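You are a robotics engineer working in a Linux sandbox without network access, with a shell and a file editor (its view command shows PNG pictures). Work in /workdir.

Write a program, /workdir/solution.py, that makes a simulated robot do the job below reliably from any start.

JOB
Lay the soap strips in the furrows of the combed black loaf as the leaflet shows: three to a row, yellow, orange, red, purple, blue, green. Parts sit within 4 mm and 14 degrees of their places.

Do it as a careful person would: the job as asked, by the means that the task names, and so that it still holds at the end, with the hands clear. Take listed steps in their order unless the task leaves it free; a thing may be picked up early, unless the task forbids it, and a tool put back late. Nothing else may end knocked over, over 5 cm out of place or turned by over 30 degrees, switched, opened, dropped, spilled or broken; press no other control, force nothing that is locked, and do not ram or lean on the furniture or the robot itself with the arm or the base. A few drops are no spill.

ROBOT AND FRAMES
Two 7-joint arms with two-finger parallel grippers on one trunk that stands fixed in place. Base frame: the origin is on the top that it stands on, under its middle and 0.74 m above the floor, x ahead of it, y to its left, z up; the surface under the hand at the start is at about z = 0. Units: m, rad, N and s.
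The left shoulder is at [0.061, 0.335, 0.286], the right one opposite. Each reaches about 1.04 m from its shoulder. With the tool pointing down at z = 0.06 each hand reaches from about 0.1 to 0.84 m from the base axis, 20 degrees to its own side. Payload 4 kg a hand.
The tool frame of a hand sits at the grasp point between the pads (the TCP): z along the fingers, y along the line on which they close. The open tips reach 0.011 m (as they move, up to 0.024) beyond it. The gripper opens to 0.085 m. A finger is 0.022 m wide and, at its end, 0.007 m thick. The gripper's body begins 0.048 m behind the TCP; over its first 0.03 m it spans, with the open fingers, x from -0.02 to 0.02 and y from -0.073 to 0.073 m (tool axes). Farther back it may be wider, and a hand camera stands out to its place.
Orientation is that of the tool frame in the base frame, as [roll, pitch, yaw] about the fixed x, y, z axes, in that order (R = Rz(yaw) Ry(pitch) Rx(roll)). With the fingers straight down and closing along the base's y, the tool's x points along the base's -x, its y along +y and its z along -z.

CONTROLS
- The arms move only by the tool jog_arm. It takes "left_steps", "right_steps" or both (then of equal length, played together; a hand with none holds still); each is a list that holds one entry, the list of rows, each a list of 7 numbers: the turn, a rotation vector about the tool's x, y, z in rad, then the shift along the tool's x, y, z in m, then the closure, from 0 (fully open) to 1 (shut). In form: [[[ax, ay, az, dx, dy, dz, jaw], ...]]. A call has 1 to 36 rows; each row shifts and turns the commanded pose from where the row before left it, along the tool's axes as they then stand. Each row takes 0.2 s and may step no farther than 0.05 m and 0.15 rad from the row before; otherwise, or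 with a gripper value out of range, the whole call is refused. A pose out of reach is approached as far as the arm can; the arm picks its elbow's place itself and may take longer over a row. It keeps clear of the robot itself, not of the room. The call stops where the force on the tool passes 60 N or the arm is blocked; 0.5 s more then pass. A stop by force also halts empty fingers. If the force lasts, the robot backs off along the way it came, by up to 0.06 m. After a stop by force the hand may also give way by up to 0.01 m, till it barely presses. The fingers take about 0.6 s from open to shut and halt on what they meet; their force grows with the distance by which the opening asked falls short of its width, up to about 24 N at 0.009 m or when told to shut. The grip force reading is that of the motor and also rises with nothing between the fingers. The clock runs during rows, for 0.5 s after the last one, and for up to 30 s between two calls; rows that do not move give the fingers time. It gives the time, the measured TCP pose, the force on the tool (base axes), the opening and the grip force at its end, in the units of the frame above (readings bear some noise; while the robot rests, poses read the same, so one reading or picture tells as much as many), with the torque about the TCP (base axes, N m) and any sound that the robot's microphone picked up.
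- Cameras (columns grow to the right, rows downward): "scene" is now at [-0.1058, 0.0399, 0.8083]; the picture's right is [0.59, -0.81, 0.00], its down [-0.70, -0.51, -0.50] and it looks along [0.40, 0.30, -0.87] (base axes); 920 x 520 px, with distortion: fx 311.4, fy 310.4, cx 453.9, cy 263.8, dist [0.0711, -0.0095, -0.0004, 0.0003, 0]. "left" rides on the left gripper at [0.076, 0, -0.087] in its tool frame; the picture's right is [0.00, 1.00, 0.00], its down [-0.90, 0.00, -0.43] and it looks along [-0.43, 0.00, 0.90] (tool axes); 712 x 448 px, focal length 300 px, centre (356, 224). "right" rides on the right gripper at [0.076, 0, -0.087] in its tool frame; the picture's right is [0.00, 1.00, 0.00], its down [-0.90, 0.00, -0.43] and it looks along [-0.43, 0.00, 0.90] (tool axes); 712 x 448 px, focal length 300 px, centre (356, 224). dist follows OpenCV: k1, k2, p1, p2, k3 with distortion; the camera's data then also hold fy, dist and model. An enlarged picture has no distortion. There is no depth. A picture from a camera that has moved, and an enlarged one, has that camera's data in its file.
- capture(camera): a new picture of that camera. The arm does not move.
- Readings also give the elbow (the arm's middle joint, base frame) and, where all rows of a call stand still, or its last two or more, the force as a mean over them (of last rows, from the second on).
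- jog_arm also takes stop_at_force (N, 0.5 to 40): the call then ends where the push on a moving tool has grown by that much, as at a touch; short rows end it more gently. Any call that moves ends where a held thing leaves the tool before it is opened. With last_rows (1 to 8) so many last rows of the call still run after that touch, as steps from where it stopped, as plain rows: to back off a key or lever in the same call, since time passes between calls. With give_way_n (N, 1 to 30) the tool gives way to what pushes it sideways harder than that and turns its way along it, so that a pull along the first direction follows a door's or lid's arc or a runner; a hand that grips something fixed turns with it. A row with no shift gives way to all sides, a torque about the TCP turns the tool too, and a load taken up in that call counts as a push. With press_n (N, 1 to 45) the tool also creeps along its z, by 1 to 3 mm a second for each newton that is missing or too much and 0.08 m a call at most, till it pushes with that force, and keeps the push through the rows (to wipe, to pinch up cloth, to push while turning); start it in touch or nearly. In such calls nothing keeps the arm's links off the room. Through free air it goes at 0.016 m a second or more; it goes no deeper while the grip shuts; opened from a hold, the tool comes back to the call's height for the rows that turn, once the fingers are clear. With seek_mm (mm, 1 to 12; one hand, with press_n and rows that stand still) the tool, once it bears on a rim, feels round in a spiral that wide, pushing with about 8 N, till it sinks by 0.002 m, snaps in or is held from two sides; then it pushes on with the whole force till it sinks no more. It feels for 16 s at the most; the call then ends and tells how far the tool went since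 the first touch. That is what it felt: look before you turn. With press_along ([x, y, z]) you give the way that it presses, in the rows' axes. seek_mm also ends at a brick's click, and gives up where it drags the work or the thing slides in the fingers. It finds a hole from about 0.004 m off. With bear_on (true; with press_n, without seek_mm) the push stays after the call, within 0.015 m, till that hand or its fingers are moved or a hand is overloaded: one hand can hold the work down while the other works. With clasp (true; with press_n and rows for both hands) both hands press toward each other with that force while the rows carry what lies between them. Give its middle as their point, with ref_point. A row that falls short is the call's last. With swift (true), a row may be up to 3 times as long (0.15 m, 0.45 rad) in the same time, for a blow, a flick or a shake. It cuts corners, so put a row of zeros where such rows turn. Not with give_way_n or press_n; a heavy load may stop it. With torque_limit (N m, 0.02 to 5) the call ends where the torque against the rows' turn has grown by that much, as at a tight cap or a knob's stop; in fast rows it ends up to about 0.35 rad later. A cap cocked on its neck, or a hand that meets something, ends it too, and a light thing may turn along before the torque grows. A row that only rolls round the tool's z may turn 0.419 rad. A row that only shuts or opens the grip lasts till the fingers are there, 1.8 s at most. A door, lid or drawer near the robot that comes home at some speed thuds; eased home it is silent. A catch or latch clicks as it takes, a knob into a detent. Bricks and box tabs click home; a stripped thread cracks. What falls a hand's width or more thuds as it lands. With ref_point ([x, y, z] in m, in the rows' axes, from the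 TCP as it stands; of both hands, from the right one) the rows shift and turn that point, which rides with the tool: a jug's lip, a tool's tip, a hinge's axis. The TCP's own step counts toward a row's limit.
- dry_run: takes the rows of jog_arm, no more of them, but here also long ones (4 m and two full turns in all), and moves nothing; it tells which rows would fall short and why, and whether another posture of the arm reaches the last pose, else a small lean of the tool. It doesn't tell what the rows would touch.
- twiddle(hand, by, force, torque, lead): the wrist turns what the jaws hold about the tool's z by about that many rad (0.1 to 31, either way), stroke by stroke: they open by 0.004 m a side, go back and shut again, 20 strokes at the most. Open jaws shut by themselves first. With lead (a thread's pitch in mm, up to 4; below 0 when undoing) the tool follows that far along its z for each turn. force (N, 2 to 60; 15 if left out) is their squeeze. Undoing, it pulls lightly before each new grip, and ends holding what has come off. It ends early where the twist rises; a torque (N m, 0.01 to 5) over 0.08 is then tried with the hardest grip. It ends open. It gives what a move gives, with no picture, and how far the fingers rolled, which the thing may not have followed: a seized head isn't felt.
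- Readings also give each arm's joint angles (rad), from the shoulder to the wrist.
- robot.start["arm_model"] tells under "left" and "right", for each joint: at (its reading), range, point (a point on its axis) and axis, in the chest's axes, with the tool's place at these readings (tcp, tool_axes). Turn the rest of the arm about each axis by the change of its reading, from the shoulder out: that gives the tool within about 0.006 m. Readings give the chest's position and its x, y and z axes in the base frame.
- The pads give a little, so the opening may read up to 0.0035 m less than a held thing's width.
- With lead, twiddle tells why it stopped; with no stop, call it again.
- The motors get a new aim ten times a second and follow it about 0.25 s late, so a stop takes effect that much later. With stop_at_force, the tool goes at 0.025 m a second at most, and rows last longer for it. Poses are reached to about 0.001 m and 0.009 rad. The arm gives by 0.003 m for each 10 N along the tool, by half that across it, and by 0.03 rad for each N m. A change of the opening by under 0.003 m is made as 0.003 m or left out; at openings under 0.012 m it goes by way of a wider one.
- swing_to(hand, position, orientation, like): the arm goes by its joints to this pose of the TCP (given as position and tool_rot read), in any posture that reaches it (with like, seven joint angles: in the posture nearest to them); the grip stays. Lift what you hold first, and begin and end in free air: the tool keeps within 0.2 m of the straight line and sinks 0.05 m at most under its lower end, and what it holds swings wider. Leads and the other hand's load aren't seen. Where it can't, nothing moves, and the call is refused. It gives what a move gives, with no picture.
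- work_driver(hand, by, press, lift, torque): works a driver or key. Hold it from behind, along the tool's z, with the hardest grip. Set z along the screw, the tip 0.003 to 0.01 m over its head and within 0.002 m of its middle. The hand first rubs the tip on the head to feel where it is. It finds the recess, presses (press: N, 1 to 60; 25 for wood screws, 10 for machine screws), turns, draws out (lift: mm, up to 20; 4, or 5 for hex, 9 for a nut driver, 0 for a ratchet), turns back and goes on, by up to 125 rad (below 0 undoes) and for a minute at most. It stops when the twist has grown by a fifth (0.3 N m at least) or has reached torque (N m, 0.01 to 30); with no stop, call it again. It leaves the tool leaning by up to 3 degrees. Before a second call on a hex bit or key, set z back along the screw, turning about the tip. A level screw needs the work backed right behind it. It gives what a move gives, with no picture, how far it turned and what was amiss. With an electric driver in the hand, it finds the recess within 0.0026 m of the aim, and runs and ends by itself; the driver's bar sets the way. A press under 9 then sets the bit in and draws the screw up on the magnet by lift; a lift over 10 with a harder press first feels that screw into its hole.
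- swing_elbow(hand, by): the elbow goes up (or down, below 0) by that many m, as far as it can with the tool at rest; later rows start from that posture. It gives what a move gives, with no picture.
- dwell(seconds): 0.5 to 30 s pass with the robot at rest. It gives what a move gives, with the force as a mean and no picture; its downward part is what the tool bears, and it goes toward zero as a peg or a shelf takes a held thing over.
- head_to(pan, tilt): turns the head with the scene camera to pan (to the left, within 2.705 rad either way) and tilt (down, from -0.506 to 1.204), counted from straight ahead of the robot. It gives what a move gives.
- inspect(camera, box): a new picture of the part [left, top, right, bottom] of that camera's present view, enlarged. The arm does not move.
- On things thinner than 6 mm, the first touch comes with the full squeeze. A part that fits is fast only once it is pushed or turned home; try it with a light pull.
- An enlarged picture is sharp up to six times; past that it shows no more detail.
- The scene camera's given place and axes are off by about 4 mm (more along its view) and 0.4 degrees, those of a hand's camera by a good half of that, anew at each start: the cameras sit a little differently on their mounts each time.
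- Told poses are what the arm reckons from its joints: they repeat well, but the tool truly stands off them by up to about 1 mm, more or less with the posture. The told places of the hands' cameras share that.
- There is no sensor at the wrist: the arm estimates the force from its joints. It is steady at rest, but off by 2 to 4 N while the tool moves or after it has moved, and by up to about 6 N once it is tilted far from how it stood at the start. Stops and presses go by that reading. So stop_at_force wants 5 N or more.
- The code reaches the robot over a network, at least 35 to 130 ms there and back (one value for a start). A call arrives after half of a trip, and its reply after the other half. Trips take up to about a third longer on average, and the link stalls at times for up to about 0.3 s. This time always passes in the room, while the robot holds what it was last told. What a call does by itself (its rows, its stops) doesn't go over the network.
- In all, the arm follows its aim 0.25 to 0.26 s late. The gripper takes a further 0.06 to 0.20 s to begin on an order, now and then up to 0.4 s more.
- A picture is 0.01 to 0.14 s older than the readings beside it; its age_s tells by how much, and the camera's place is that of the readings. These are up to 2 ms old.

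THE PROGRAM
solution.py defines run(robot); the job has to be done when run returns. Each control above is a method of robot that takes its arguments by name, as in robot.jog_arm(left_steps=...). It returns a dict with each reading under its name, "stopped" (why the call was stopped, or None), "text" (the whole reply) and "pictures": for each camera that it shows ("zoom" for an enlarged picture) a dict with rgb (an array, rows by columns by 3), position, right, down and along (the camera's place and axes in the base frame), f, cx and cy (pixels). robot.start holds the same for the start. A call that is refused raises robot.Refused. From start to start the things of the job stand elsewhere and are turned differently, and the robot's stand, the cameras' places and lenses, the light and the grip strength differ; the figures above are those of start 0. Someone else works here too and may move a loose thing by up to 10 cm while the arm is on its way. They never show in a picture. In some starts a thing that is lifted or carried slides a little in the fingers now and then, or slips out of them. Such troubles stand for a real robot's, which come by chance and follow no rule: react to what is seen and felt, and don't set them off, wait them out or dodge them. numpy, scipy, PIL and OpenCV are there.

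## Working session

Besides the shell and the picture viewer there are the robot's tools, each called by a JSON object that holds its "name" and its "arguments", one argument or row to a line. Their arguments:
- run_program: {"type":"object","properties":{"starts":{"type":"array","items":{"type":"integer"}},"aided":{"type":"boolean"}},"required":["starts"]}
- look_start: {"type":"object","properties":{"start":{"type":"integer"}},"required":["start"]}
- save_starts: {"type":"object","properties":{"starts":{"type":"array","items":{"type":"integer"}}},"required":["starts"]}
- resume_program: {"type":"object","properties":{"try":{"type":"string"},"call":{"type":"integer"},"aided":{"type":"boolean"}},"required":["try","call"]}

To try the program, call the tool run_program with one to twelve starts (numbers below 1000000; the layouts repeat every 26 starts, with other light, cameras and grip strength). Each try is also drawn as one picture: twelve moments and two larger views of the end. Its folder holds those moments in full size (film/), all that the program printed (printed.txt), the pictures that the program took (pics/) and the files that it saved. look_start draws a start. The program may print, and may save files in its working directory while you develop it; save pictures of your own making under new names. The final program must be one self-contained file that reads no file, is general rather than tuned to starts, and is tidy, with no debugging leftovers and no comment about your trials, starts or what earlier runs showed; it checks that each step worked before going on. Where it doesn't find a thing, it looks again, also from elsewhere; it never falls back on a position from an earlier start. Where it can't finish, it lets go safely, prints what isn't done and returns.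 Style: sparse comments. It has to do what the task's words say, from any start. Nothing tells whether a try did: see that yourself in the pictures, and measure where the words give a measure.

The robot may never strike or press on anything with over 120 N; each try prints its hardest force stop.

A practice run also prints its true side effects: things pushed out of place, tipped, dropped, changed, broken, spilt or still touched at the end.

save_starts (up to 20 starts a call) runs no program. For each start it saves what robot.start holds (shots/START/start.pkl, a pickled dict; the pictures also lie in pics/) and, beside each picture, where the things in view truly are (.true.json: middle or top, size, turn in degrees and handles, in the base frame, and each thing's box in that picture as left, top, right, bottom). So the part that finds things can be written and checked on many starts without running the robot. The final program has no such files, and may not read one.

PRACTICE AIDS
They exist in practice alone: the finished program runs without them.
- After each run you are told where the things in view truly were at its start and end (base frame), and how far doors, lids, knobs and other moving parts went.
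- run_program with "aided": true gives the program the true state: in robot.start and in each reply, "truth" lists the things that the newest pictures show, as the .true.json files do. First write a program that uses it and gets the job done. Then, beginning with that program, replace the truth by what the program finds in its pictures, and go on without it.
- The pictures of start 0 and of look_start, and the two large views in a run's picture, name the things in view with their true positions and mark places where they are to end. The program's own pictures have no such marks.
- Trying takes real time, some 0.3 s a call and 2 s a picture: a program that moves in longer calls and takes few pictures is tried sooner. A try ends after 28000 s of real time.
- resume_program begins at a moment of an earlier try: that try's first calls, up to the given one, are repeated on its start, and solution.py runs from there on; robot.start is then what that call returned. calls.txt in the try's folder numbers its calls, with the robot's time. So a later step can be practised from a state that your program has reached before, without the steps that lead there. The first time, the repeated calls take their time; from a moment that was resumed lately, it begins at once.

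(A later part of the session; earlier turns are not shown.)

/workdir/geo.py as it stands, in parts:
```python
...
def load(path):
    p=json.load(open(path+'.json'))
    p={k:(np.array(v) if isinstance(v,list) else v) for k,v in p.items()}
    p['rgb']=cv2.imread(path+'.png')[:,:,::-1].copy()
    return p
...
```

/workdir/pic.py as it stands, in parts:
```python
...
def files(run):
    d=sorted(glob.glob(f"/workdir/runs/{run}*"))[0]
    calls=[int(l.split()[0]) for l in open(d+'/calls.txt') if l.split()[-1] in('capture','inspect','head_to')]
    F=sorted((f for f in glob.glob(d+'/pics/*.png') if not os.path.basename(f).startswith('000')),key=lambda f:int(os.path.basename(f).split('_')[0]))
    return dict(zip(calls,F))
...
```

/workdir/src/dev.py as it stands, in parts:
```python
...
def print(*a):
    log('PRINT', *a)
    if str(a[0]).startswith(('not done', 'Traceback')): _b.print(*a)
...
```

View /workdir/end_046.png

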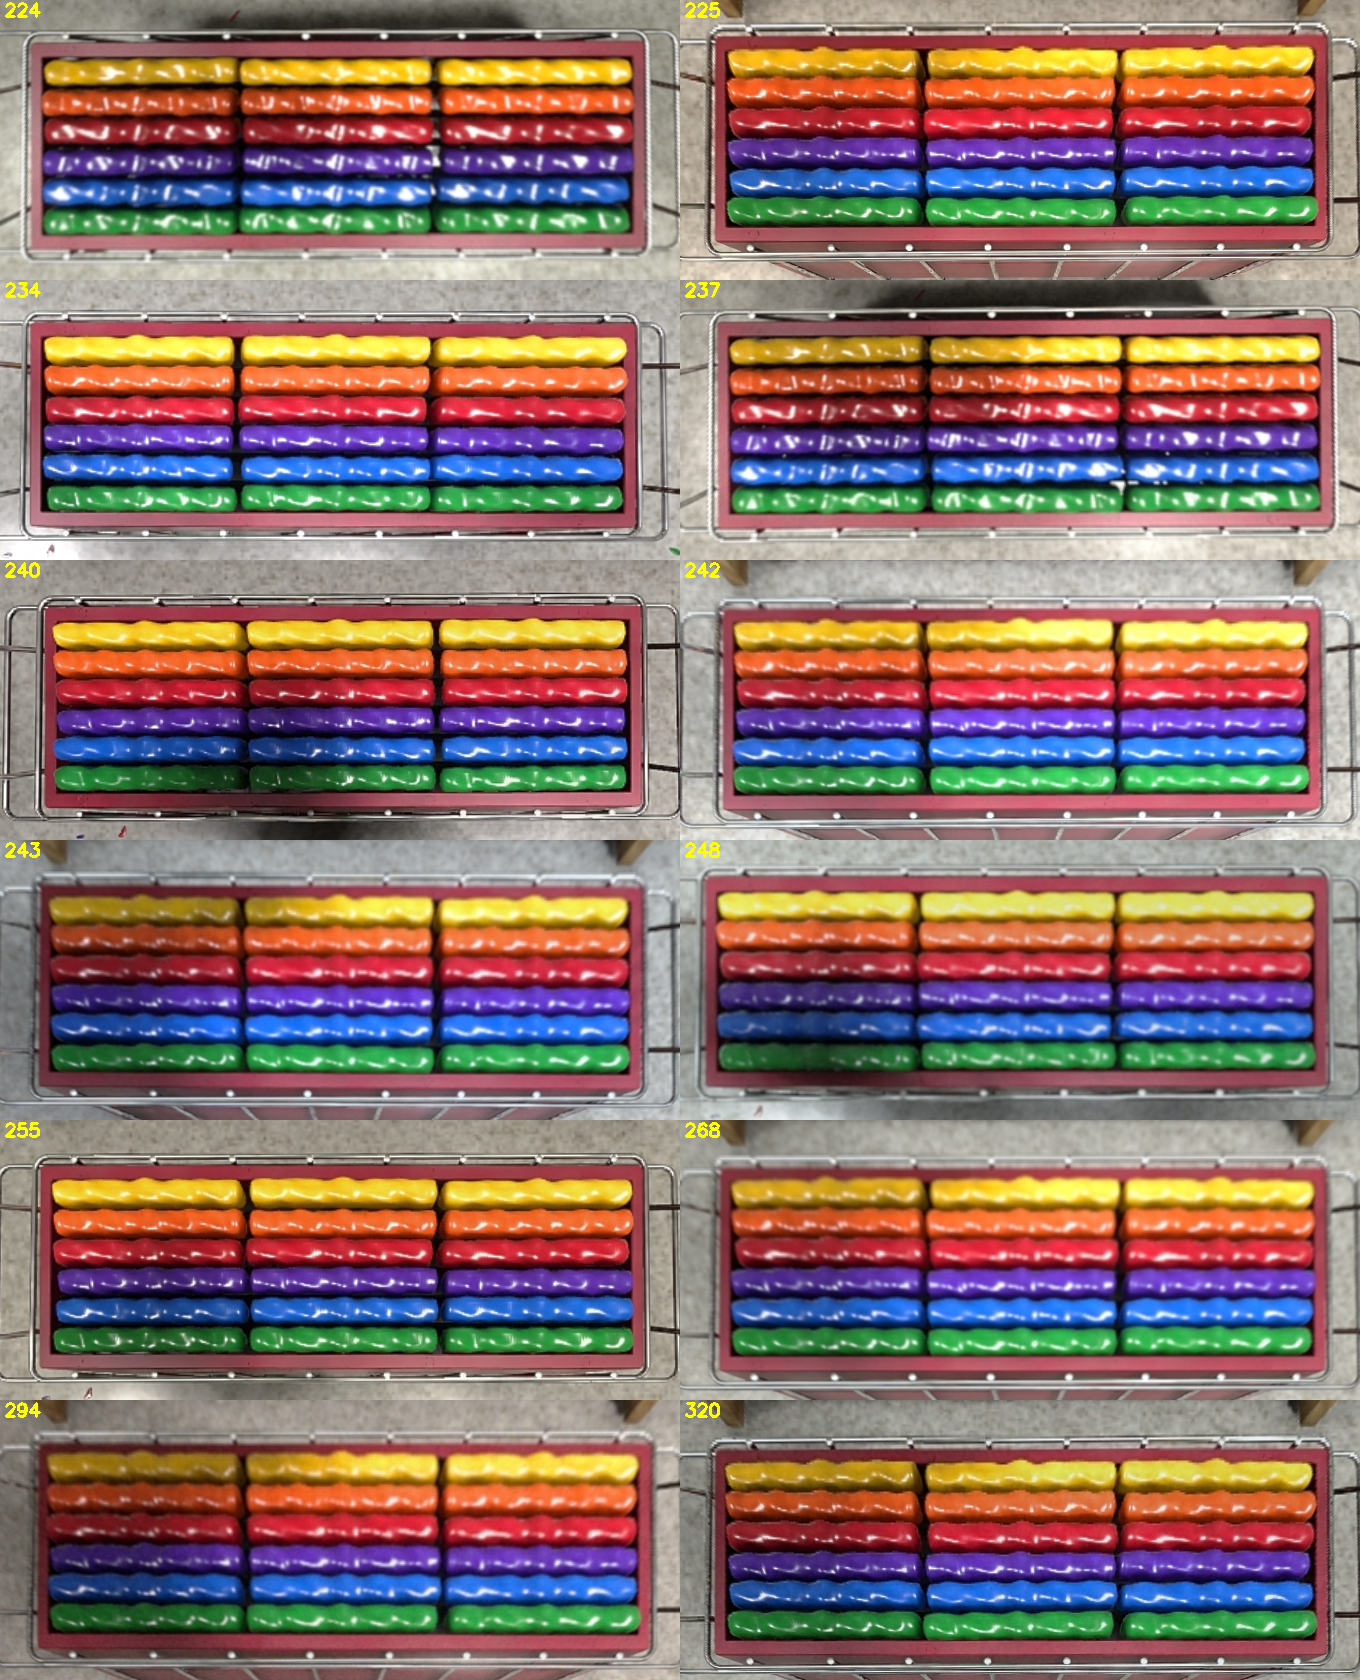

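```bash
cd /workdir && for s in 044_start206 046_start234; do echo $s; grep -n "dwell" runs/$s/calls.txt; done; cat pic.py | head -30
```

```text
044_start206
120:120 208.7 s dwell
258:258 379.7 s dwell
318:318 453.7 s dwell
452:452 652.5 s dwell
046_start234
232:232 319.3 s dwell
466:466 597.8 s dwell
494:494 634.0 s dwell
# pic.py run call... -> file names of the pictures taken at or just before these calls
import sys,glob,os
def files(run):
    d=sorted(glob.glob(f"/workdir/runs/{run}*"))[0]
    calls=[int(l.split()[0]) for l in open(d+'/calls.txt') if l.split()[-1] in('capture','inspect','head_to')]
    F=sorted((f for f in glob.glob(d+'/pics/*.png') if not os.path.basename(f).startswith('000')),key=lambda f:int(os.path.basename(f).split('_')[0]))
    return dict(zip(calls,F))
def at(run,c):
    F=files(run); return F[max(k for k in F if k<=c)]
if __name__=='__main__': print(*[at(sys.argv[1],int(c)) for c in sys.argv[2:]])
```

```bash
cd /workdir && sed -n 252,262p runs/044_start206/calls.txt; sed -n 226,236p runs/046_start234/calls.txt; python - <<'E'
import pic, cv2, numpy as np, json
rows=[]
for run,c in (('044_start206',258),('046_start234',232)):
    F=pic.files(run); b=max(k for k in F if k<c); a=min(k for k in F if k>c)
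    ims=[]
    for k in (b,a):
        j=json.load(open(F[k][:-4]+'.json')); print(run,k,F[k],np.round(j['position'],3))
        im=cv2.resize(cv2.imread(F[k]),(712,448)); cv2.putText(im,f'{run[-3:]} call {k}',(5,20),0,0.7,(0,255,255),2); ims.append(im)
    rows.append(np.hstack(ims))
cv2.imwrite('contacts.png',np.vstack(rows))
E
```

```text
252 371.3 s jog_arm
253 372.8 s jog_arm
254 373.1 s dry_run
255 375.6 s jog_arm
256 377.0 s jog_arm
257 378.7 s jog_arm
258 379.7 s dwell
259 380.6 s jog_arm
260 380.7 s capture
261 383.6 s dry_run
262 385.7 s jog_arm
226 309.0 s dry_run
227 312.6 s jog_arm
228 312.6 s capture
229 313.9 s jog_arm
230 314.9 s jog_arm
231 318.3 s jog_arm
232 319.3 s dwell
233 321.3 s jog_arm
234 321.3 s capture
235 321.9 s dry_run
236 323.0 s jog_arm
044_start206 249 /workdir/runs/044_start206/pics/284_right.png [0.266 0.307 0.208]
044_start206 260 /workdir/runs/044_start206/pics/295_right.png [0.348 0.025 0.151]
046_start234 228 /workdir/runs/046_start234/pics/261_left.png [0.183 0.534 0.207]
046_start234 234 /workdir/runs/046_start234/pics/267_left.png [0.184 0.531 0.205]
```

View /workdir/contacts.png

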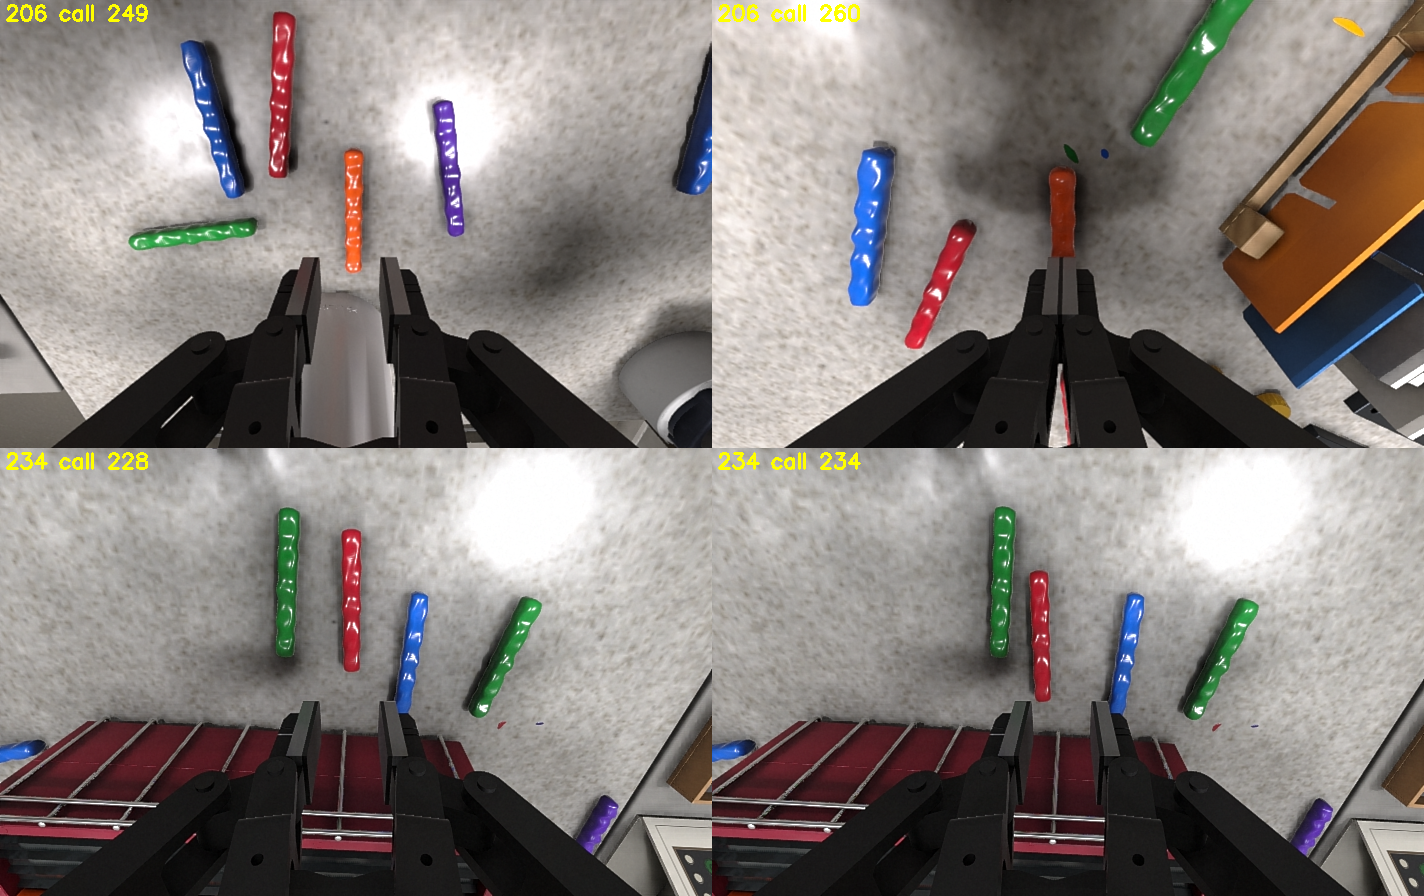

